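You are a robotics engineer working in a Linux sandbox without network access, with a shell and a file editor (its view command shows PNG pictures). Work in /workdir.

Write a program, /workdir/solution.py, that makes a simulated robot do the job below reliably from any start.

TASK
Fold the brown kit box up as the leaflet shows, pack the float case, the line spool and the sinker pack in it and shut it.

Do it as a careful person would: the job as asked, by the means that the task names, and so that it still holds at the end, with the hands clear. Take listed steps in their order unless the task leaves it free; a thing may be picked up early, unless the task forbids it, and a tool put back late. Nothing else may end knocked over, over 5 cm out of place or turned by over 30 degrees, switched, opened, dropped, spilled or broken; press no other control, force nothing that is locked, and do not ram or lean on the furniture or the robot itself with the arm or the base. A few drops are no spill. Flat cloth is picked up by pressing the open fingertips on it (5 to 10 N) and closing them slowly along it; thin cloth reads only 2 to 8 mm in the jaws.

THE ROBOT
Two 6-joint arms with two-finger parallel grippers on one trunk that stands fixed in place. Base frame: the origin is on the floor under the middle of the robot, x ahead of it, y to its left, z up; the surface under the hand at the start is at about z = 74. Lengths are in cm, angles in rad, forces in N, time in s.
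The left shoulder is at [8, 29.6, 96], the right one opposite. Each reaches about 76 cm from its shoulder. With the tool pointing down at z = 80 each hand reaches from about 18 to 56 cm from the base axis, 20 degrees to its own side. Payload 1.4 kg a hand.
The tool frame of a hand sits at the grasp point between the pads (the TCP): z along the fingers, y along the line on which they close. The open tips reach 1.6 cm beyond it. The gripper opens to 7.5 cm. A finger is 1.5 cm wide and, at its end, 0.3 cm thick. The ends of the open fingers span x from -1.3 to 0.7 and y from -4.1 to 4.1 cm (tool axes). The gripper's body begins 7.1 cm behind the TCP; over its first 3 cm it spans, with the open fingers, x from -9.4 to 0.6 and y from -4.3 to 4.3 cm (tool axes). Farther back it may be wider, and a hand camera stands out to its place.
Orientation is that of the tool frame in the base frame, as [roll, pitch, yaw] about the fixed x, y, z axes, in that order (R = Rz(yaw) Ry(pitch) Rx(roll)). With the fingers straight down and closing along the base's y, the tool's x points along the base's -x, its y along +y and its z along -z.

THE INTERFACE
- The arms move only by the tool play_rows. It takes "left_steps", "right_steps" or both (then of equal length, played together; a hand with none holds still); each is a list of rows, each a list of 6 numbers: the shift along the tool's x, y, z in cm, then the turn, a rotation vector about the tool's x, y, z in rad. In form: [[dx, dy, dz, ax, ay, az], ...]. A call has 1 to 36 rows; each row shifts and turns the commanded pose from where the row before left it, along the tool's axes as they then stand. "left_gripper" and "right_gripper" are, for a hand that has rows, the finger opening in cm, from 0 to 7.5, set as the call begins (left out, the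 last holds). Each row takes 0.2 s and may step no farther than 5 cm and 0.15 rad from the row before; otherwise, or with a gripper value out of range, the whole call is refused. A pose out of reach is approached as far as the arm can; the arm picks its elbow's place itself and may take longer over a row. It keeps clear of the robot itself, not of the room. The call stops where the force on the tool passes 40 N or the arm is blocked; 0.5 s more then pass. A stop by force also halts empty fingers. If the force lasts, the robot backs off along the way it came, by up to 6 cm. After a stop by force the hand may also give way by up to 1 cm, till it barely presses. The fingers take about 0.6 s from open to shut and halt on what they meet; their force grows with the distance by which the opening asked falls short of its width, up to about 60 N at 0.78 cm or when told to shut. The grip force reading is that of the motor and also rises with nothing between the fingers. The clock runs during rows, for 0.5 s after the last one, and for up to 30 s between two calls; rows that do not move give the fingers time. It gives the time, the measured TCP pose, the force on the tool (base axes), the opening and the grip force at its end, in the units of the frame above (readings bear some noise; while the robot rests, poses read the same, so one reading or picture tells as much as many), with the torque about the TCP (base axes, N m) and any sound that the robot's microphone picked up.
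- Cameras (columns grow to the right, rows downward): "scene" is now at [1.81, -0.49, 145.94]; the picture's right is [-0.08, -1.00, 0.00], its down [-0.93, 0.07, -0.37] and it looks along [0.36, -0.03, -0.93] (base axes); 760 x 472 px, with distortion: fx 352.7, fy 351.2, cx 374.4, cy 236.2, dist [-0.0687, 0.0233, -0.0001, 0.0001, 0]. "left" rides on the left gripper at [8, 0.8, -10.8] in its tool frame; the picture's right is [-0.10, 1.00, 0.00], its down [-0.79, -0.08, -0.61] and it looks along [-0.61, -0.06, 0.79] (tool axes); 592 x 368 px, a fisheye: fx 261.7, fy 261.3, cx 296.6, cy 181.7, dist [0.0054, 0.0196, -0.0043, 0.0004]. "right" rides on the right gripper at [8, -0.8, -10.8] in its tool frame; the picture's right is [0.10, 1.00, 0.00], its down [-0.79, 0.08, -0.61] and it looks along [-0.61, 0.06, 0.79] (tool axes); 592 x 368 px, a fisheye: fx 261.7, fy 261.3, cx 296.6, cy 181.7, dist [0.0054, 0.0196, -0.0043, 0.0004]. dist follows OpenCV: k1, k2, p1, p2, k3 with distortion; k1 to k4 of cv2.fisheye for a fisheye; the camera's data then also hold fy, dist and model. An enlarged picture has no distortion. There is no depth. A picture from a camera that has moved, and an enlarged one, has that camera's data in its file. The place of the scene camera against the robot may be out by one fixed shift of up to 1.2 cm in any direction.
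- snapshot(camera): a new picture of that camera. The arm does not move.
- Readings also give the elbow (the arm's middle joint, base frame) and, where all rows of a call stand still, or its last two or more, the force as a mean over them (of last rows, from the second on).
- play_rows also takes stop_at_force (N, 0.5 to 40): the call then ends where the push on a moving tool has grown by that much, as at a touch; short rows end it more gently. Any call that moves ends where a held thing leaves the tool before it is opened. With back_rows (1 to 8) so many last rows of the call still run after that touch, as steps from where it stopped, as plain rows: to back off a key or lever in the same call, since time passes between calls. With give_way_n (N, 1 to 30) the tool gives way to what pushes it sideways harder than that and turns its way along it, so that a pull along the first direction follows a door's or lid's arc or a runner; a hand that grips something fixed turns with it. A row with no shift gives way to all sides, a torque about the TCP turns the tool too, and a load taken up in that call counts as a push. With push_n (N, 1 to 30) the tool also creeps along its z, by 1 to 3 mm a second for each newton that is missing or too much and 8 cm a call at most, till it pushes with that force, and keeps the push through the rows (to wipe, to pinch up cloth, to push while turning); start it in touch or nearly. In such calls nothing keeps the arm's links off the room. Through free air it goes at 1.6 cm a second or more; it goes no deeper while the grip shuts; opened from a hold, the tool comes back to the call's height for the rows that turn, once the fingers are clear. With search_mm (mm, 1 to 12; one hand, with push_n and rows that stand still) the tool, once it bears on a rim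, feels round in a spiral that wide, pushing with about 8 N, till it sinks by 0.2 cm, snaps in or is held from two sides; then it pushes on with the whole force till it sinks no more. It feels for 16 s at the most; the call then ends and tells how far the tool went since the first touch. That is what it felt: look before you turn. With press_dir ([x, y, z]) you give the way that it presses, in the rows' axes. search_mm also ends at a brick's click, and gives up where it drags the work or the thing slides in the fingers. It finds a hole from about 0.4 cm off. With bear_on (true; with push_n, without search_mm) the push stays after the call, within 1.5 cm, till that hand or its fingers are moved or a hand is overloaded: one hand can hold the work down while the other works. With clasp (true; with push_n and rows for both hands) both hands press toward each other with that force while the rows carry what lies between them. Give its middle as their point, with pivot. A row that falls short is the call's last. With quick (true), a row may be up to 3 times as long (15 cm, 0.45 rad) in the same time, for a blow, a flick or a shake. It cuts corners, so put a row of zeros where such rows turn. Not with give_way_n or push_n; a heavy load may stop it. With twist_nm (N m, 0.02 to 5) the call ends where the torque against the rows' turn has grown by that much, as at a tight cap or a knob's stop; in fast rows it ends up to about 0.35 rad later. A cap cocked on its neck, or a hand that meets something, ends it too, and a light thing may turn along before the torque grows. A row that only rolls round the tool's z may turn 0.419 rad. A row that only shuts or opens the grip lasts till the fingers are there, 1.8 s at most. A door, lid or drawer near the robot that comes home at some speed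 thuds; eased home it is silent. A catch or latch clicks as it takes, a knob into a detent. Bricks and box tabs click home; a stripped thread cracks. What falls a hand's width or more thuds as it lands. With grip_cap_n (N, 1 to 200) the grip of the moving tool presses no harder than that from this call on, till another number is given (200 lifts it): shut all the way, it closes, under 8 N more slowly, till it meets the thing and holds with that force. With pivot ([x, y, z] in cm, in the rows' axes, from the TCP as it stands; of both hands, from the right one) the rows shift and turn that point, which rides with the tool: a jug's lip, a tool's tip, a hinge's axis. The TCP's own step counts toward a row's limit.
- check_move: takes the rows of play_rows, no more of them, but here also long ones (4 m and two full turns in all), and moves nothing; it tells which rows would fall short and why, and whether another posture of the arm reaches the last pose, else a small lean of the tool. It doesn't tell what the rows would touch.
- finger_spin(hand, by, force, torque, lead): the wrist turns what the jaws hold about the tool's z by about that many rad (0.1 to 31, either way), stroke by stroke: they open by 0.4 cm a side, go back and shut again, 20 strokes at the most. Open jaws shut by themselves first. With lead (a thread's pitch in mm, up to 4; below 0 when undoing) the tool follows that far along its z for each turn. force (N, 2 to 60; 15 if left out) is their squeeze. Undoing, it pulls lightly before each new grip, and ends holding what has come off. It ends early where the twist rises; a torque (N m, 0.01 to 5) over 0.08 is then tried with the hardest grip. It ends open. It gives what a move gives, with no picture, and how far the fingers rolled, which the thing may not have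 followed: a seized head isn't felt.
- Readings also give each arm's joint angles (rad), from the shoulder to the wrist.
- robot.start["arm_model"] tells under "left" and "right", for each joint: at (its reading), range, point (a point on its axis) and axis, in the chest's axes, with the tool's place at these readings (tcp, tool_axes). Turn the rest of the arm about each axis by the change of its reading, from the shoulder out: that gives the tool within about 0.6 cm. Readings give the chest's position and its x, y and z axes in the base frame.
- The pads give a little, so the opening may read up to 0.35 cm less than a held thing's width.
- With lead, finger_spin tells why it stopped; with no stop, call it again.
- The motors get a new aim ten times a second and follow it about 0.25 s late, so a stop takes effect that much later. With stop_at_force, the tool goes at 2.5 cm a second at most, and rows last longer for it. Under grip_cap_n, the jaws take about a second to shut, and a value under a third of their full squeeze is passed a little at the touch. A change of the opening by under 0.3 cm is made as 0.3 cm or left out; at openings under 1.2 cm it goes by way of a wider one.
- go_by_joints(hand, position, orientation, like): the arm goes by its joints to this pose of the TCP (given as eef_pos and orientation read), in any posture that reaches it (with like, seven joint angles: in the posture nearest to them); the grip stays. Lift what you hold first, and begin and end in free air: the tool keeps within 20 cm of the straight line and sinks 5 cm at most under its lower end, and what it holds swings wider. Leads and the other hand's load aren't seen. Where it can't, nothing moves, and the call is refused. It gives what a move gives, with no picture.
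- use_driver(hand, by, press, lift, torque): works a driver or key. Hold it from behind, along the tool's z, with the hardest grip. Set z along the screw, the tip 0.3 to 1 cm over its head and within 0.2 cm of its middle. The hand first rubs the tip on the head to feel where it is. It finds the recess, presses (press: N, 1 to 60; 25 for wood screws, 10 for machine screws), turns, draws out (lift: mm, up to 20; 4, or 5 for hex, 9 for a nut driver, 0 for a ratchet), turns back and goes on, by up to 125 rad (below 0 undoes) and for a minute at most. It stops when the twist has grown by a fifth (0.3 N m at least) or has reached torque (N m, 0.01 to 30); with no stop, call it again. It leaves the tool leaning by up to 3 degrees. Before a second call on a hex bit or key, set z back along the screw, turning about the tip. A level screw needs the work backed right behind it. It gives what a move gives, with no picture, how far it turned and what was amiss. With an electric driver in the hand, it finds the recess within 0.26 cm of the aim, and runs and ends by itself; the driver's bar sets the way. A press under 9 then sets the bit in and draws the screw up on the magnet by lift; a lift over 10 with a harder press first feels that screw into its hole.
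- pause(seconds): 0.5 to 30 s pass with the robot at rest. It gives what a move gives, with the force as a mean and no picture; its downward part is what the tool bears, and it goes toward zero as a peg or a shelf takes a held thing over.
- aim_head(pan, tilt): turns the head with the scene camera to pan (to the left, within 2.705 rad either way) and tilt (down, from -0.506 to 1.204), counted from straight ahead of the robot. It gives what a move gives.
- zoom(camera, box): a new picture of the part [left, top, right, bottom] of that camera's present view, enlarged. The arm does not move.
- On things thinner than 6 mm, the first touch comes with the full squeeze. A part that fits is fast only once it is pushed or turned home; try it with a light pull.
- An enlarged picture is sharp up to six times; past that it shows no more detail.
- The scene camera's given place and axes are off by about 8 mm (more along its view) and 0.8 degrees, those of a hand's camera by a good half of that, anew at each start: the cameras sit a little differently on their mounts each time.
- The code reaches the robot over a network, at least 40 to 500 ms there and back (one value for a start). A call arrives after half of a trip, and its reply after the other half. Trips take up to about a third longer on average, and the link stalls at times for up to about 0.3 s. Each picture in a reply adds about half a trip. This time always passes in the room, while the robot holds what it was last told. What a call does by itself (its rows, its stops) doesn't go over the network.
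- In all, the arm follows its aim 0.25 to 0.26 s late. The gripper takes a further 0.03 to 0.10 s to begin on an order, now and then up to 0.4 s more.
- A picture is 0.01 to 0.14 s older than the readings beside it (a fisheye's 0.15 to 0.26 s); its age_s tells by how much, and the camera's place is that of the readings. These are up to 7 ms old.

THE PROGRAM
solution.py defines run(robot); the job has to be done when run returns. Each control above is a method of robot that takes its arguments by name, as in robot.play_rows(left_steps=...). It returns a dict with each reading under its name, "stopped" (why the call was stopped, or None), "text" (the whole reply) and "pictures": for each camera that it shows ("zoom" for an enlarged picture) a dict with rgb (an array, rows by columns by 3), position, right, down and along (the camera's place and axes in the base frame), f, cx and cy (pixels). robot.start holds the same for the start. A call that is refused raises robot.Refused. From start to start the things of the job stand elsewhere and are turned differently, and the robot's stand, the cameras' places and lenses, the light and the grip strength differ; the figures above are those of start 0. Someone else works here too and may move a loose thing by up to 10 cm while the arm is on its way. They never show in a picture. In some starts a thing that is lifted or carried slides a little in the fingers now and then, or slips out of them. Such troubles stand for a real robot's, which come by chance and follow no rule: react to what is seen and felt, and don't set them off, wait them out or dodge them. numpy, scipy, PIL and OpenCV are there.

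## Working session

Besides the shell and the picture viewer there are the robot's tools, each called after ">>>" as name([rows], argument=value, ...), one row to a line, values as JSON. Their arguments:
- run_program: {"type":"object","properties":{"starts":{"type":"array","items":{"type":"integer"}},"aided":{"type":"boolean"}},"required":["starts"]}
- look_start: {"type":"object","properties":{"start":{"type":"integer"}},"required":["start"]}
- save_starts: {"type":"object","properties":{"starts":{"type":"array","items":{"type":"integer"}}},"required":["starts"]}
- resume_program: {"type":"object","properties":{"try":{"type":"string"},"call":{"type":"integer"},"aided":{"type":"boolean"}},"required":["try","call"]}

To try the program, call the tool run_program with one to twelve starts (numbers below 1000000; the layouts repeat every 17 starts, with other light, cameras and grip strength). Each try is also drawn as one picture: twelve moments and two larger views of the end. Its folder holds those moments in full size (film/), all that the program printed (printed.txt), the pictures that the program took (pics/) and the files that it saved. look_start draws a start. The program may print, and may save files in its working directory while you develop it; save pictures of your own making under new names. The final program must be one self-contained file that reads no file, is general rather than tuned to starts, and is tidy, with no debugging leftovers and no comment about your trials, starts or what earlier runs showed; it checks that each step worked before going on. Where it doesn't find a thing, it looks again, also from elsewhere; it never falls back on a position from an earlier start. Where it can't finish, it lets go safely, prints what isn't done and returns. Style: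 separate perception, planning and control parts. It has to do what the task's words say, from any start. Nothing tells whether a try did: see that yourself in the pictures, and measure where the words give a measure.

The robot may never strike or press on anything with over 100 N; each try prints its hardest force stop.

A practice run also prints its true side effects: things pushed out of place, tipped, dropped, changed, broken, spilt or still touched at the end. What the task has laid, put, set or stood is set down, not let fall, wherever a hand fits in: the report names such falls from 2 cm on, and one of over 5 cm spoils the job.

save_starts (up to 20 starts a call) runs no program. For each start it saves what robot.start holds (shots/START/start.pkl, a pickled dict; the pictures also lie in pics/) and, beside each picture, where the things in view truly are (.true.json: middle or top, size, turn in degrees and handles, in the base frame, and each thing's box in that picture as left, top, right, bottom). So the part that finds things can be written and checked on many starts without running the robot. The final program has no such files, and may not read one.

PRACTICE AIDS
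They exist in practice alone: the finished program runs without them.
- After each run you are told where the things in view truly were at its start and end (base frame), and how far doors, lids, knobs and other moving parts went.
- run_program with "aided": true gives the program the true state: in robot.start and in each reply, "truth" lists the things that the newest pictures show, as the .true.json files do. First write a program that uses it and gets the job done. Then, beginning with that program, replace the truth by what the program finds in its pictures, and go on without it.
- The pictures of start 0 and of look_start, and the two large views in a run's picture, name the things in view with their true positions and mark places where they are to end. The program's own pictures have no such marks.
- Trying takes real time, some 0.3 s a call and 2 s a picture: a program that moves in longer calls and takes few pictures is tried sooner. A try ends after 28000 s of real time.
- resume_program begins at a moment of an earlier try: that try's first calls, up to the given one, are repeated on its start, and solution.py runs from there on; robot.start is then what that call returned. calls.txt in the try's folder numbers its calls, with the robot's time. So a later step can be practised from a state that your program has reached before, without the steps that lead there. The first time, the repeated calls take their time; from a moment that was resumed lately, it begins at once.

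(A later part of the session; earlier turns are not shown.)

>>> run_program(starts=[200,201,202,203,204,205,206,207,208,209], aided=false)

```text
start 200: the program ran to its end; ended at 836 s after 422 calls; force stops 0; side effects: none; picture: runs/084_start200/film.png
truly, at the start (base frame, cm): brown kit box middle [45.9, 1.1, 74.1], turned 159.0 degrees; float case middle [41.4, 36.8, 74.9], turned -12.0 degrees; brown kit box inside top [45.8, 0.9, 74.3], turned 159.0 degrees; line spool middle [54.8, 35.1, 74.8], turned -105.0 degrees; sinker pack middle [47.2, -31.4, 74.9], turned -85.0 degrees; brown kit box right front ear middle [39.2, 15.1, 74.1], turned to -0.0 degrees (shut 90.0, open 0.0); brown kit box lid flap middle [35.0, -27.6, 74.1], turned to 0.0 degrees (shut 90.0, open 0.0); brown kit box right side middle [35.4, 5.1, 74.1], turned to 0.0 degrees (shut 90.0, open 0.0); yellow core pin middle [46.0, -70.9, 75.5], turned -90.0 degrees; brown kit box front wall middle [49.7, 11.1, 74.1], turned to -0.0 degrees (shut 90.0, open 0.0); brown kit box right back ear middle [31.6, -4.9, 74.1], turned to 0.0 degrees (shut 90.0, open 0.0); brown kit box wall top middle [50.7, 13.8, 74.1], turned to -0.0 degrees (shut 90.0, open 0.0); brown kit box inner wall middle [51.7, 16.5, 74.1], turned to -0.0 degrees (shut 90.0, open 0.0); brown kit box left lid wing middle [47.8, -22.4, 74.1], turned to 0.0 degrees (shut 90.0, open 0.0); blue core pin middle [46.0, -75.3, 75.5], turned -90.0 degrees; brown kit box lid middle [38.4, -18.5, 74.1], turned to 0.0 degrees (shut 90.0, open 0.0)
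truly, at the end (base frame, cm): brown kit box middle [39.0, 3.1, 74.1], turned 180.0 degrees; brown kit box wall top middle [39.0, 11.0, 79.3], turned to 81.3 degrees (shut 90.0, open 0.0); brown kit box front wall middle [39.0, 11.3, 76.7], turned to 89.5 degrees (shut 90.0, open 0.0); brown kit box inner wall middle [39.0, 10.6, 76.8], turned to 97.8 degrees (shut 90.0, open 0.0); brown kit box lid flap middle [39.0, 10.1, 76.7], turned to 85.8 degrees (shut 90.0, open 0.0); yellow core pin middle [46.0, -70.9, 75.5], turned -90.0 degrees; brown kit box right back ear middle [33.2, -4.7, 76.6], turned to 89.9 degrees (shut 90.0, open 0.0)
truly, parts that move: brown kit box right front ear turns from 90 (shut) to 0 (open) degrees: -0 at the start, -7.2 to 143.2 on the way, 89.6 at the end; brown kit box lid flap turns from 90 (shut) to 0 (open) degrees: 0 at the start, -20.8 to 121.7 on the way, 85.8 at the end; brown kit box right side turns from 90 (shut) to 0 (open) degrees: 0 at the start, 0 to 139.7 on the way, 91.3 at the end; brown kit box front wall turns from 90 (shut) to 0 (open) degrees: -0 at the start, -1.2 to 90.5 on the way, 89.5 at the end; brown kit box right back ear turns from 90 (shut) to 0 (open) degrees: 0 at the start, -7.4 to 156.4 on the way, 89.9 at the end; brown kit box wall top turns from 90 (shut) to 0 (open) degrees: -0 at the start, -0.1 to 99.2 on the way, 81.3 at the end; brown kit box inner wall turns from 90 (shut) to 0 (open) degrees: -0 at the start, -0 to 108 on the way, 97.8 at the end; brown kit box left lid wing turns from 90 (shut) to 0 (open) degrees: 0 at the start, 0 to 159.7 on the way, 94.5 at the end
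trouble: the right hand does not hold the sinker pack

start 201: the program ran to its end; ended at 356 s after 221 calls; force stops 0; side effects: none; picture: runs/084_start201/film.png
truly, at the start (base frame, cm): brown kit box middle [37.2, 13.1, 74.1], turned 149.0 degrees; float case middle [28.5, 46.6, 74.9], turned -23.0 degrees; brown kit box inside top [37.2, 13.0, 74.3], turned 149.0 degrees; line spool middle [48.3, 46.6, 74.8], turned -92.0 degrees; sinker pack middle [35.5, -22.8, 74.9], turned -106.0 degrees; brown kit box lid middle [26.5, -4.8, 74.1], turned to 0.0 degrees (shut 90.0, open 0.0); brown kit box back wall middle [31.7, 3.9, 74.1], turned to -0.0 degrees (shut 90.0, open 0.0); brown kit box right lid wing middle [17.6, 0.1, 74.1], turned to 0.0 degrees (shut 90.0, open 0.0); brown kit box left lid wing middle [35.1, -10.3, 74.1], turned to 0.0 degrees (shut 90.0, open 0.0); brown kit box right back ear middle [22.2, 9.7, 74.1], turned to 0.0 degrees (shut 90.0, open 0.0); brown kit box lid flap middle [21.5, -13.2, 74.1], turned to 0.0 degrees (shut 90.0, open 0.0); brown kit box left back ear middle [41.4, -1.8, 74.1], turned to 0.0 degrees (shut 90.0, open 0.0); brown kit box right front ear middle [33.1, 28.1, 74.1], turned to -0.0 degrees (shut 90.0, open 0.0); brown kit box right side middle [27.6, 18.9, 74.1], turned to 0.0 degrees (shut 90.0, open 0.0); brown kit box left side middle [46.9, 7.4, 74.1], turned to -0.0 degrees (shut 90.0, open 0.0); brown kit box front wall middle [42.7, 22.3, 74.1], turned to -0.0 degrees (shut 90.0, open 0.0)
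truly, at the end (base frame, cm): brown kit box middle [31.8, 14.5, 74.2], turned -165.0 degrees; float case middle [28.5, 46.6, 74.9], turned -23.0 degrees; brown kit box inside top [31.8, 14.3, 74.3], turned -165.0 degrees; line spool middle [48.3, 46.6, 74.8], turned -92.0 degrees; sinker pack middle [36.6, -37.1, 74.9], turned 178.0 degrees; brown kit box inner wall middle [27.5, 30.4, 74.2], turned to 0.0 degrees (shut 90.0, open 0.0); brown kit box wall top middle [28.3, 27.6, 74.2], turned to 0.0 degrees (shut 90.0, open 0.0); brown kit box right front ear middle [20.3, 22.5, 76.7], turned to -0.9 degrees (shut 90.0, open 0.0); brown kit box front wall middle [29.0, 24.8, 74.2], turned to -0.0 degrees (shut 90.0, open 0.0); yellow core pin middle [36.0, -60.9, 75.5], turned -90.0 degrees; brown kit box left front ear middle [39.8, 27.7, 74.2], turned to 0.0 degrees (shut 90.0, open 0.0); blue core pin middle [36.0, -65.3, 75.5], turned -90.0 degrees; brown kit box lid flap middle [39.3, -13.8, 80.4], turned to 28.2 degrees (shut 90.0, open 0.0); brown kit box right side middle [23.1, 12.2, 76.7], turned to 82.2 degrees (shut 90.0, open 0.0); red core pin middle [36.0, -69.7, 75.4], turned -90.0 degrees; pin board middle [40.7, -65.3, 75.0], turned -90.0 degrees
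truly, parts that move: brown kit box lid turns from 90 (shut) to 0 (open) degrees: 0 at the start, 0 to 49.4 on the way, 17.9 at the end; brown kit box back wall turns from 90 (shut) to 0 (open) degrees: -0 at the start, -1 to 4.5 on the way, -0 at the end; brown kit box right lid wing turns from 90 (shut) to 0 (open) degrees: 0 at the start, 0 to 1.2 on the way, 1.2 at the end; brown kit box left lid wing turns from 90 (shut) to 0 (open) degrees: 0 at the start, -0.1 to 0 on the way, -0.1 at the end; brown kit box right back ear turns from 90 (shut) to 0 (open) degrees: 0 at the start, -9.8 to 0 on the way, -0.9 at the end; brown kit box lid flap turns from 90 (shut) to 0 (open) degrees: 0 at the start, 0 to 54.6 on the way, 28.2 at the end; brown kit box left back ear turns from 90 (shut) to 0 (open) degrees: 0 at the start, 0 to 1.3 on the way, 1.2 at the end; brown kit box right front ear turns from 90 (shut) to 0 (open) degrees: -0 at the start, -9.6 to 0.1 on the way, -0.9 at the end
trouble: the right hand does not hold the sinker pack
trouble: the box does not look as it should
trouble: the box does not look as it should
trouble: the box does not look as it should
trouble: the box does not look as it should
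not done: fold side wall -1; fold front ear+; fold front ear-; set the box down; fold back ear+; fold back ear-; fold the front wall; lock the inner wall; fold the back wall; fold wing+; fold wing-; fold the flap; put the box ready for packing; pack the float case; pack the line spool; pack the sinker pack; shut the lid

start 202: the program ran to its end; ended at 756 s after 412 calls; force stops 0; side effects: none; picture: runs/084_start202/film.png
truly, at the start (base frame, cm): brown kit box middle [45.2, -8.1, 74.1], turned -11.0 degrees; float case middle [40.7, 35.2, 74.9], turned -9.0 degrees; brown kit box inside top [45.3, -8.0, 74.3], turned -11.0 degrees; line spool middle [57.0, 37.2, 74.8], turned -108.0 degrees; sinker pack middle [45.0, -32.9, 74.9], turned -81.0 degrees; brown kit box left lid wing middle [39.3, 14.7, 74.1], turned to 0.0 degrees (shut 90.0, open 0.0); brown kit box left back ear middle [36.3, 4.5, 74.1], turned to 0.0 degrees (shut 90.0, open 0.0); yellow core pin middle [46.0, -70.9, 75.5], turned -90.0 degrees; brown kit box lid middle [49.2, 12.4, 74.1], turned to 0.0 degrees (shut 90.0, open 0.0); brown kit box back wall middle [47.3, 2.4, 74.1], turned to -0.0 degrees (shut 90.0, open 0.0); brown kit box left side middle [34.2, -6.0, 74.1], turned to -0.0 degrees (shut 90.0, open 0.0); brown kit box lid flap middle [51.1, 22.0, 74.1], turned to 0.0 degrees (shut 90.0, open 0.0); brown kit box inner wall middle [42.1, -24.3, 74.1], turned to -0.0 degrees (shut 90.0, open 0.0); blue core pin middle [46.0, -75.3, 75.5], turned -90.0 degrees; brown kit box wall top middle [42.6, -21.5, 74.1], turned to -0.0 degrees (shut 90.0, open 0.0); red core pin middle [46.0, -79.7, 75.4], turned -90.0 degrees
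truly, at the end (base frame, cm): brown kit box middle [39.1, -3.1, 74.1], turned 0.0 degrees; brown kit box wall top middle [39.1, -10.9, 79.3], turned to 80.1 degrees (shut 90.0, open 0.0); brown kit box front wall middle [39.1, -11.3, 76.7], turned to 89.5 degrees (shut 90.0, open 0.0); brown kit box inner wall middle [39.1, -10.6, 76.9], turned to 99.0 degrees (shut 90.0, open 0.0); brown kit box lid flap middle [39.1, -10.1, 76.7], turned to 85.9 degrees (shut 90.0, open 0.0); yellow core pin middle [46.0, -70.9, 75.5], turned -90.0 degrees
truly, parts that move: brown kit box left lid wing turns from 90 (shut) to 0 (open) degrees: 0 at the start, 0 to 160.2 on the way, 94.7 at the end; brown kit box left back ear turns from 90 (shut) to 0 (open) degrees: 0 at the start, -6.7 to 155.7 on the way, 89.6 at the end; brown kit box lid turns from 90 (shut) to 0 (open) degrees: 0 at the start, 0 to 93.9 on the way, 93.9 at the end; brown kit box back wall turns from 90 (shut) to 0 (open) degrees: -0 at the start, -2.3 to 90.5 on the way, 87.7 at the end; brown kit box left side turns from 90 (shut) to 0 (open) degrees: -0 at the start, -0 to 139.3 on the way, 91.3 at the end; brown kit box lid flap turns from 90 (shut) to 0 (open) degrees: 0 at the start, -21.2 to 124.6 on the way, 85.9 at the end; brown kit box inner wall turns from 90 (shut) to 0 (open) degrees: -0 at the start, -0 to 108.5 on the way, 99 at the end; brown kit box wall top turns from 90 (shut) to 0 (open) degrees: -0 at the start, -0 to 89.3 on the way, 80.1 at the end
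trouble: the right hand does not hold the sinker pack

start 203: the program ran to its end; ended at 773 s after 416 calls; force stops 0; side effects: none; picture: runs/084_start203/film.png
truly, at the start (base frame, cm): brown kit box middle [45.5, 18.1, 74.1], turned -150.0 degrees; float case middle [43.2, 42.5, 74.9], turned 2.0 degrees; brown kit box inside top [45.6, 17.9, 74.3], turned -150.0 degrees; line spool middle [58.7, 41.5, 74.8], turned -101.0 degrees; sinker pack middle [42.8, -27.9, 74.9], turned -82.0 degrees; brown kit box inner wall middle [37.4, 32.4, 74.1], turned to -0.0 degrees (shut 90.0, open 0.0); brown kit box wall top middle [38.8, 29.9, 74.1], turned to -0.0 degrees (shut 90.0, open 0.0); brown kit box front wall middle [40.2, 27.4, 74.1], turned to -0.0 degrees (shut 90.0, open 0.0); brown kit box right front ear middle [30.5, 21.9, 74.1], turned to -0.0 degrees (shut 90.0, open 0.0); brown kit box right back ear middle [41.1, 3.3, 74.1], turned to 0.0 degrees (shut 90.0, open 0.0); brown kit box right side middle [35.8, 12.5, 74.1], turned to 0.0 degrees (shut 90.0, open 0.0); brown kit box left front ear middle [49.9, 33.0, 74.1], turned to -0.0 degrees (shut 90.0, open 0.0); brown kit box right lid wing middle [47.2, -5.4, 74.1], turned to 0.0 degrees (shut 90.0, open 0.0); brown kit box left side middle [55.3, 23.6, 74.1], turned to 0.0 degrees (shut 90.0, open 0.0); brown kit box back wall middle [50.9, 8.8, 74.1], turned to -0.0 degrees (shut 90.0, open 0.0); brown kit box lid middle [55.9, -0.1, 74.1], turned to 0.0 degrees (shut 90.0, open 0.0)
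truly, at the end (base frame, cm): brown kit box middle [39.3, -2.3, 74.1], turned -179.0 degrees; yellow core pin middle [46.0, -65.9, 75.5], turned -90.0 degrees; brown kit box back wall middle [39.4, -10.6, 76.7], turned to 87.7 degrees (shut 90.0, open 0.0); blue core pin middle [46.0, -70.3, 75.5], turned -90.0 degrees; brown kit box wall top middle [39.3, 5.5, 79.3], turned to 80.5 degrees (shut 90.0, open 0.0)
truly, parts that move: brown kit box inner wall turns from 90 (shut) to 0 (open) degrees: -0 at the start, -0 to 108.2 on the way, 98.6 at the end; brown kit box wall top turns from 90 (shut) to 0 (open) degrees: -0 at the start, -0.1 to 98.4 on the way, 80.5 at the end; brown kit box front wall turns from 90 (shut) to 0 (open) degrees: -0 at the start, -1.4 to 90.5 on the way, 89.5 at the end; brown kit box right front ear turns from 90 (shut) to 0 (open) degrees: -0 at the start, -6.8 to 143.1 on the way, 89.6 at the end; brown kit box right back ear turns from 90 (shut) to 0 (open) degrees: 0 at the start, -7 to 155.2 on the way, 90.8 at the end; brown kit box right side turns from 90 (shut) to 0 (open) degrees: 0 at the start, 0 to 139.5 on the way, 91.2 at the end; brown kit box left front ear turns from 90 (shut) to 0 (open) degrees: -0 at the start, -12.1 to 144 on the way, 89.6 at the end; brown kit box right lid wing turns from 90 (shut) to 0 (open) degrees: 0 at the start, 0 to 155.8 on the way, 92.3 at the end

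start 204: the program ran to its end; ended at 808 s after 410 calls; force stops 0; side effects: none; picture: runs/084_start204/film.png
truly, at the start (base frame, cm): brown kit box middle [31.7, 10.2, 74.1], turned -153.0 degrees; float case middle [36.0, 37.1, 74.9], turned -15.0 degrees; brown kit box inside top [31.7, 10.1, 74.3], turned -153.0 degrees; line spool middle [48.9, 38.9, 74.8], turned -88.0 degrees; sinker pack middle [33.6, -32.0, 74.9], turned -76.0 degrees; brown kit box right back ear middle [26.4, -4.3, 74.1], turned to 0.0 degrees (shut 90.0, open 0.0); brown kit box right side middle [21.6, 5.2, 74.1], turned to -0.0 degrees (shut 90.0, open 0.0); brown kit box back wall middle [36.4, 0.6, 74.1], turned to -0.0 degrees (shut 90.0, open 0.0); brown kit box right lid wing middle [32.1, -13.3, 74.1], turned to 0.0 degrees (shut 90.0, open 0.0); brown kit box left front ear middle [36.9, 24.8, 74.1], turned to -0.0 degrees (shut 90.0, open 0.0); brown kit box wall top middle [25.6, 22.4, 74.1], turned to -0.0 degrees (shut 90.0, open 0.0); brown kit box inner wall middle [24.3, 24.9, 74.1], turned to -0.0 degrees (shut 90.0, open 0.0); brown kit box front wall middle [26.9, 19.8, 74.1], turned to -0.0 degrees (shut 90.0, open 0.0); brown kit box lid middle [41.0, -8.5, 74.1], turned to 0.0 degrees (shut 90.0, open 0.0); brown kit box right front ear middle [16.8, 14.8, 74.1], turned to -0.0 degrees (shut 90.0, open 0.0); brown kit box left side middle [41.7, 15.2, 74.1], turned to 0.0 degrees (shut 90.0, open 0.0)
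truly, at the end (base frame, cm): brown kit box middle [36.2, 0.7, 74.1], turned 179.0 degrees; yellow core pin middle [36.0, -70.9, 75.5], turned -90.0 degrees; brown kit box wall top middle [36.4, 8.5, 79.3], turned to 79.0 degrees (shut 90.0, open 0.0); blue core pin middle [36.0, -75.3, 75.5], turned -90.0 degrees; brown kit box front wall middle [36.4, 8.8, 76.7], turned to 89.6 degrees (shut 90.0, open 0.0); brown kit box right back ear middle [30.4, -7.1, 76.6], turned to 89.6 degrees (shut 90.0, open 0.0); brown kit box inner wall middle [36.4, 8.1, 76.9], turned to 100.1 degrees (shut 90.0, open 0.0); brown kit box lid flap middle [36.3, 7.7, 76.7], turned to 85.8 degrees (shut 90.0, open 0.0); brown kit box back wall middle [36.1, -7.6, 76.7], turned to 87.7 degrees (shut 90.0, open 0.0); teal t-shirt middle [62.9, -36.9, 77.8], its own corners (two of the hem, then the upper outer ends) [[72.5, -33.7, 74.7], [63.3, -33.4, 74.5], [56.0, -29.7, 74.8], [66.3, -46.5, 74.5]], the middle of its top edge [53.4, -40.9, 75.5], 23% lying open
truly, parts that move: brown kit box right back ear turns from 90 (shut) to 0 (open) degrees: 0 at the start, -6.7 to 154.1 on the way, 89.6 at the end; brown kit box right side turns from 90 (shut) to 0 (open) degrees: -0 at the start, -0 to 139.3 on the way, 91.3 at the end; brown kit box back wall turns from 90 (shut) to 0 (open) degrees: -0 at the start, -2.4 to 90.5 on the way, 87.7 at the end; brown kit box right lid wing turns from 90 (shut) to 0 (open) degrees: 0 at the start, 0 to 157.5 on the way, 93.3 at the end; brown kit box left front ear turns from 90 (shut) to 0 (open) degrees: -0 at the start, -7.2 to 144 on the way, 89.6 at the end; brown kit box wall top turns from 90 (shut) to 0 (open) degrees: -0 at the start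, -0.1 to 88.3 on the way, 79 at the end; brown kit box inner wall turns from 90 (shut) to 0 (open) degrees: -0 at the start, -0.1 to 111 on the way, 100.1 at the end; brown kit box front wall turns from 90 (shut) to 0 (open) degrees: -0 at the start, -0.8 to 90.5 on the way, 89.6 at the end

start 205: the program ran to its end; ended at 710 s after 401 calls; force stops 0; side effects: none; picture: runs/084_start205/film.png
truly, at the start (base frame, cm): brown kit box middle [51.3, 1.3, 74.1], turned 150.0 degrees; float case middle [47.9, 36.2, 74.9], turned -22.0 degrees; brown kit box inside top [51.3, 1.2, 74.3], turned 150.0 degrees; line spool middle [61.2, 34.4, 74.8], turned -76.0 degrees; sinker pack middle [52.6, -32.9, 74.9], turned -75.0 degrees; brown kit box lid flap middle [36.0, -25.2, 74.1], turned to 0.0 degrees (shut 90.0, open 0.0); brown kit box lid middle [40.9, -16.8, 74.1], turned to -0.0 degrees (shut 90.0, open 0.0); brown kit box left lid wing middle [49.5, -22.2, 74.1], turned to 0.0 degrees (shut 90.0, open 0.0); brown kit box right lid wing middle [31.9, -12.0, 74.1], turned to 0.0 degrees (shut 90.0, open 0.0); yellow core pin middle [51.0, -70.9, 75.5], turned -90.0 degrees; blue core pin middle [51.0, -75.3, 75.5], turned -90.0 degrees
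truly, at the end (base frame, cm): brown kit box middle [41.8, 2.7, 74.1], turned 179.0 degrees; brown kit box wall top middle [41.8, 10.6, 79.3], turned to 80.5 degrees (shut 90.0, open 0.0); brown kit box front wall middle [41.8, 10.9, 76.7], turned to 89.5 degrees (shut 90.0, open 0.0); brown kit box inner wall middle [41.8, 10.2, 76.8], turned to 98.6 degrees (shut 90.0, open 0.0); brown kit box lid flap middle [41.8, 9.7, 76.6], turned to 85.6 degrees (shut 90.0, open 0.0)
truly, parts that move: brown kit box lid flap turns from 90 (shut) to 0 (open) degrees: 0 at the start, -20.2 to 123.1 on the way, 85.6 at the end; brown kit box lid turns from 90 (shut) to 0 (open) degrees: -0 at the start, -0 to 94.2 on the way, 94.2 at the end; brown kit box left lid wing turns from 90 (shut) to 0 (open) degrees: 0 at the start, -0.1 to 154.7 on the way, 91.3 at the end; brown kit box right lid wing turns from 90 (shut) to 0 (open) degrees: 0 at the start, 0 to 153.5 on the way, 90.7 at the end; brown kit box right front ear turns from 90 (shut) to 0 (open) degrees: -0 at the start, -8 to 143.7 on the way, 89.6 at the end; brown kit box right side turns from 90 (shut) to 0 (open) degrees: 0 at the start, 0 to 140 on the way, 90.6 at the end; brown kit box front wall turns from 90 (shut) to 0 (open) degrees: -0 at the start, -0.9 to 90.5 on the way, 89.5 at the end; brown kit box back wall turns from 90 (shut) to 0 (open) degrees: -0 at the start, -2.3 to 90.6 on the way, 87.7 at the end

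start 206: the program ran to its end; ended at 794 s after 422 calls; force stops 0; side effects: none; picture: runs/084_start206/film.png
truly, at the start (base frame, cm): brown kit box middle [39.7, 14.8, 74.1], turned -165.0 degrees; float case middle [35.0, 45.5, 74.9], turned -11.0 degrees; brown kit box inside top [39.8, 14.7, 74.3], turned -165.0 degrees; line spool middle [54.0, 44.6, 74.8], turned -86.0 degrees; sinker pack middle [39.2, -22.9, 74.9], turned -73.0 degrees; brown kit box right back ear middle [31.6, 1.7, 74.1], turned to 0.0 degrees (shut 90.0, open 0.0); brown kit box right side middle [28.9, 12.0, 74.1], turned to 0.0 degrees (shut 90.0, open 0.0); brown kit box right lid wing middle [35.3, -8.3, 74.1], turned to 0.0 degrees (shut 90.0, open 0.0); brown kit box right front ear middle [26.2, 22.4, 74.1], turned to -0.0 degrees (shut 90.0, open 0.0); brown kit box back wall middle [42.4, 4.4, 74.1], turned to -0.0 degrees (shut 90.0, open 0.0); brown kit box inner wall middle [35.6, 30.7, 74.1], turned to -0.0 degrees (shut 90.0, open 0.0); brown kit box wall top middle [36.3, 28.0, 74.1], turned to -0.0 degrees (shut 90.0, open 0.0); brown kit box front wall middle [37.0, 25.2, 74.1], turned to -0.0 degrees (shut 90.0, open 0.0); brown kit box lid middle [45.0, -5.4, 74.1], turned to 0.0 degrees (shut 90.0, open 0.0); brown kit box lid flap middle [47.5, -14.9, 74.1], turned to 0.0 degrees (shut 90.0, open 0.0); brown kit box left front ear middle [47.9, 28.0, 74.1], turned to -0.0 degrees (shut 90.0, open 0.0)
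truly, at the end (base frame, cm): brown kit box middle [38.5, 1.9, 74.1], turned 179.0 degrees; yellow core pin middle [41.0, -60.9, 75.5], turned -90.0 degrees; blue core pin middle [41.0, -65.3, 75.5], turned -90.0 degrees; red core pin middle [41.0, -69.7, 75.4], turned -90.0 degrees; brown kit box wall top middle [38.6, 9.7, 79.3], turned to 80.3 degrees (shut 90.0, open 0.0); pin board middle [45.7, -65.3, 75.0], turned -90.0 degrees; brown kit box front wall middle [38.6, 10.0, 76.7], turned to 89.5 degrees (shut 90.0, open 0.0); brown kit box inner wall middle [38.6, 9.3, 76.9], turned to 98.8 degrees (shut 90.0, open 0.0); brown kit box lid flap middle [38.6, 8.9, 76.7], turned to 85.9 degrees (shut 90.0, open 0.0); brown kit box right back ear middle [32.6, -5.9, 76.6], turned to 90.8 degrees (shut 90.0, open 0.0); brown kit box back wall middle [38.4, -6.4, 76.7], turned to 87.7 degrees (shut 90.0, open 0.0)
truly, parts that move: brown kit box right back ear turns from 90 (shut) to 0 (open) degrees: 0 at the start, -6.8 to 155.6 on the way, 90.8 at the end; brown kit box right side turns from 90 (shut) to 0 (open) degrees: 0 at the start, 0 to 139.1 on the way, 91.3 at the end; brown kit box right lid wing turns from 90 (shut) to 0 (open) degrees: 0 at the start, 0 to 155.7 on the way, 92.3 at the end; brown kit box right front ear turns from 90 (shut) to 0 (open) degrees: -0 at the start, -6.7 to 143.4 on the way, 89.6 at the end; brown kit box back wall turns from 90 (shut) to 0 (open) degrees: -0 at the start, -2.5 to 90.6 on the way, 87.7 at the end; brown kit box inner wall turns from 90 (shut) to 0 (open) degrees: -0 at the start, -0.1 to 108.1 on the way, 98.8 at the end; brown kit box wall top turns from 90 (shut) to 0 (open) degrees: -0 at the start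, -0.1 to 98.1 on the way, 80.3 at the end; brown kit box front wall turns from 90 (shut) to 0 (open) degrees: -0 at the start, -0.6 to 90.5 on the way, 89.5 at the end
trouble: the left hand does not hold the line spool

start 207: the program ran to its end; ended at 724 s after 410 calls; force stops 0; side effects: none; picture: runs/084_start207/film.png
truly, at the start (base frame, cm): brown kit box middle [42.4, -0.3, 74.1], turned 169.0 degrees; float case middle [44.1, 27.2, 74.9], turned 6.0 degrees; brown kit box inside top [42.4, -0.5, 74.3], turned 169.0 degrees; line spool middle [57.7, 24.4, 74.8], turned -104.0 degrees; sinker pack middle [47.6, -41.4, 74.9], turned -96.0 degrees; brown kit box lid middle [38.2, -20.8, 74.1], turned to 0.0 degrees (shut 90.0, open 0.0); brown kit box back wall middle [40.3, -10.8, 74.1], turned to -0.0 degrees (shut 90.0, open 0.0); brown kit box right lid wing middle [28.2, -19.1, 74.1], turned to 0.0 degrees (shut 90.0, open 0.0); brown kit box right back ear middle [29.3, -8.5, 74.1], turned to 0.0 degrees (shut 90.0, open 0.0); brown kit box left lid wing middle [48.1, -23.1, 74.1], turned to 0.0 degrees (shut 90.0, open 0.0); brown kit box lid flap middle [36.3, -30.3, 74.1], turned to 0.0 degrees (shut 90.0, open 0.0); brown kit box left back ear middle [51.2, -13.0, 74.1], turned to 0.0 degrees (shut 90.0, open 0.0); brown kit box right side middle [31.4, 1.9, 74.1], turned to 0.0 degrees (shut 90.0, open 0.0); brown kit box left side middle [53.4, -2.5, 74.1], turned to 0.0 degrees (shut 90.0, open 0.0); brown kit box front wall middle [44.5, 10.2, 74.1], turned to -0.0 degrees (shut 90.0, open 0.0); brown kit box right front ear middle [33.6, 12.5, 74.1], turned to -0.0 degrees (shut 90.0, open 0.0)
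truly, at the end (base frame, cm): brown kit box middle [38.9, 1.4, 74.1], turned 179.0 degrees; brown kit box wall top middle [39.1, 9.2, 79.3], turned to 81.1 degrees (shut 90.0, open 0.0); brown kit box front wall middle [39.1, 9.6, 76.7], turned to 89.5 degrees (shut 90.0, open 0.0); brown kit box inner wall middle [39.1, 8.8, 76.8], turned to 98.0 degrees (shut 90.0, open 0.0); brown kit box right back ear middle [33.1, -6.4, 76.6], turned to 89.6 degrees (shut 90.0, open 0.0); brown kit box lid flap middle [39.1, 8.4, 76.7], turned to 85.8 degrees (shut 90.0, open 0.0); brown kit box back wall middle [38.8, -6.9, 76.7], turned to 87.6 degrees (shut 90.0, open 0.0)
truly, parts that move: brown kit box lid turns from 90 (shut) to 0 (open) degrees: 0 at the start, 0 to 94 on the way, 94 at the end; brown kit box back wall turns from 90 (shut) to 0 (open) degrees: -0 at the start, -2.3 to 90.5 on the way, 87.6 at the end; brown kit box right lid wing turns from 90 (shut) to 0 (open) degrees: 0 at the start, 0 to 156.6 on the way, 92.6 at the end; brown kit box right back ear turns from 90 (shut) to 0 (open) degrees: 0 at the start, -6.6 to 155.4 on the way, 89.6 at the end; brown kit box left lid wing turns from 90 (shut) to 0 (open) degrees: 0 at the start, -0.1 to 156.8 on the way, 92.6 at the end; brown kit box lid flap turns from 90 (shut) to 0 (open) degrees: 0 at the start, -20.7 to 122.4 on the way, 85.8 at the end; brown kit box left back ear turns from 90 (shut) to 0 (open) degrees: 0 at the start, -12.1 to 155.6 on the way, 89.6 at the end; brown kit box right side turns from 90 (shut) to 0 (open) degrees: 0 at the start, 0 to 139 on the way, 91.2 at the end
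trouble: the left hand does not hold the line spool

start 208: the program ran to its end; ended at 680 s after 394 calls; force stops 0; side effects: none; picture: runs/084_start208/film.png
truly, at the start (base frame, cm): brown kit box middle [51.6, 6.1, 74.1], turned -171.0 degrees; float case middle [54.2, 30.9, 74.9], turned -3.0 degrees; brown kit box inside top [51.6, 5.9, 74.3], turned -171.0 degrees; line spool middle [65.9, 33.4, 74.8], turned -83.0 degrees; sinker pack middle [55.4, -36.6, 74.9], turned -61.0 degrees; brown kit box right back ear middle [42.3, -6.3, 74.1], turned to 0.0 degrees (shut 90.0, open 0.0); brown kit box right side middle [40.5, 4.3, 74.1], turned to 0.0 degrees (shut 90.0, open 0.0); brown kit box right lid wing middle [45.0, -16.5, 74.1], turned to 0.0 degrees (shut 90.0, open 0.0); brown kit box right front ear middle [38.8, 14.9, 74.1], turned to -0.0 degrees (shut 90.0, open 0.0); brown kit box back wall middle [53.3, -4.5, 74.1], turned to -0.0 degrees (shut 90.0, open 0.0); brown kit box lid middle [55.0, -14.6, 74.1], turned to 0.0 degrees (shut 90.0, open 0.0); brown kit box front wall middle [49.9, 16.7, 74.1], turned to -0.0 degrees (shut 90.0, open 0.0); brown kit box wall top middle [49.4, 19.5, 74.1], turned to -0.0 degrees (shut 90.0, open 0.0); brown kit box lid flap middle [56.6, -24.2, 74.1], turned to 0.0 degrees (shut 90.0, open 0.0); brown kit box inner wall middle [48.9, 22.3, 74.1], turned to -0.0 degrees (shut 90.0, open 0.0); brown kit box left back ear middle [64.4, -2.7, 74.1], turned to 0.0 degrees (shut 90.0, open 0.0)
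truly, at the end (base frame, cm): brown kit box middle [46.7, 2.7, 74.1], turned 179.0 degrees; brown kit box wall top middle [46.8, 10.5, 79.3], turned to 80.0 degrees (shut 90.0, open 0.0)
truly, parts that move: brown kit box right back ear turns from 90 (shut) to 0 (open) degrees: 0 at the start, -6.7 to 155.9 on the way, 90.7 at the end; brown kit box right side turns from 90 (shut) to 0 (open) degrees: 0 at the start, 0 to 139.2 on the way, 91.3 at the end; brown kit box right lid wing turns from 90 (shut) to 0 (open) degrees: 0 at the start, 0 to 159.3 on the way, 94.3 at the end; brown kit box right front ear turns from 90 (shut) to 0 (open) degrees: -0 at the start, -6.7 to 144.2 on the way, 89.6 at the end; brown kit box back wall turns from 90 (shut) to 0 (open) degrees: -0 at the start, -2.2 to 90.6 on the way, 87.7 at the end; brown kit box lid turns from 90 (shut) to 0 (open) degrees: 0 at the start, 0 to 93.6 on the way, 93.6 at the end; brown kit box front wall turns from 90 (shut) to 0 (open) degrees: -0 at the start, -0.3 to 90.5 on the way, 89.5 at the end; brown kit box wall top turns from 90 (shut) to 0 (open) degrees: -0 at the start, -0 to 97.7 on the way, 80 at the end

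start 209: the program ran to its end; ended at 883 s after 414 calls; force stops 0; side effects: none; picture: runs/084_start209/film.png
truly, at the start (base frame, cm): brown kit box middle [45.3, -7.2, 74.1], turned 158.0 degrees; float case middle [43.6, 26.4, 74.9], turned 9.0 degrees; brown kit box inside top [45.3, -7.4, 74.3], turned 158.0 degrees; line spool middle [55.2, 28.2, 74.8], turned -95.0 degrees; sinker pack middle [43.3, -42.4, 74.9], turned -85.0 degrees; brown kit box right front ear middle [39.1, 7.0, 74.1], turned to -0.0 degrees (shut 90.0, open 0.0); brown kit box right back ear middle [30.9, -12.8, 74.1], turned to 0.0 degrees (shut 90.0, open 0.0); brown kit box right side middle [34.9, -3.0, 74.1], turned to 0.0 degrees (shut 90.0, open 0.0); brown kit box back wall middle [41.2, -17.2, 74.1], turned to -0.0 degrees (shut 90.0, open 0.0); brown kit box right lid wing middle [27.8, -23.0, 74.1], turned to 0.0 degrees (shut 90.0, open 0.0); brown kit box wall top middle [50.5, 5.4, 74.1], turned to -0.0 degrees (shut 90.0, open 0.0); brown kit box front wall middle [49.4, 2.7, 74.1], turned to -0.0 degrees (shut 90.0, open 0.0); brown kit box inner wall middle [51.6, 8.0, 74.1], turned to -0.0 degrees (shut 90.0, open 0.0); brown kit box lid middle [37.4, -26.6, 74.1], turned to 0.0 degrees (shut 90.0, open 0.0); brown kit box left back ear middle [51.6, -21.4, 74.1], turned to 0.0 degrees (shut 90.0, open 0.0); brown kit box lid flap middle [33.6, -35.6, 74.1], turned to 0.0 degrees (shut 90.0, open 0.0)
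truly, at the end (base frame, cm): brown kit box middle [38.6, 3.2, 74.1], turned 179.0 degrees; brown kit box wall top middle [38.7, 11.1, 79.3], turned to 80.4 degrees (shut 90.0, open 0.0); brown kit box front wall middle [38.7, 11.4, 76.7], turned to 89.5 degrees (shut 90.0, open 0.0); brown kit box inner wall middle [38.7, 10.7, 76.8], turned to 98.7 degrees (shut 90.0, open 0.0); brown kit box lid flap middle [38.7, 10.2, 76.8], turned to 86.0 degrees (shut 90.0, open 0.0); brown kit box right back ear middle [32.8, -4.6, 76.7], turned to 89.6 degrees (shut 90.0, open 0.0)
truly, parts that move: brown kit box right front ear turns from 90 (shut) to 0 (open) degrees: -0 at the start, -6.7 to 143.2 on the way, 89.6 at the end; brown kit box right back ear turns from 90 (shut) to 0 (open) degrees: 0 at the start, -6.8 to 154.8 on the way, 89.6 at the end; brown kit box right side turns from 90 (shut) to 0 (open) degrees: 0 at the start, 0 to 139.3 on the way, 89.9 at the end; brown kit box back wall turns from 90 (shut) to 0 (open) degrees: -0 at the start, -2.5 to 90.6 on the way, 87.7 at the end; brown kit box right lid wing turns from 90 (shut) to 0 (open) degrees: 0 at the start, 0 to 157 on the way, 93.2 at the end; brown kit box wall top turns from 90 (shut) to 0 (open) degrees: -0 at the start, -0.1 to 97.6 on the way, 80.4 at the end; brown kit box front wall turns from 90 (shut) to 0 (open) degrees: -0 at the start, -1.3 to 90.5 on the way, 89.5 at the end; brown kit box inner wall turns from 90 (shut) to 0 (open) degrees: -0 at the start, -0.1 to 109.6 on the way, 98.7 at the end
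```

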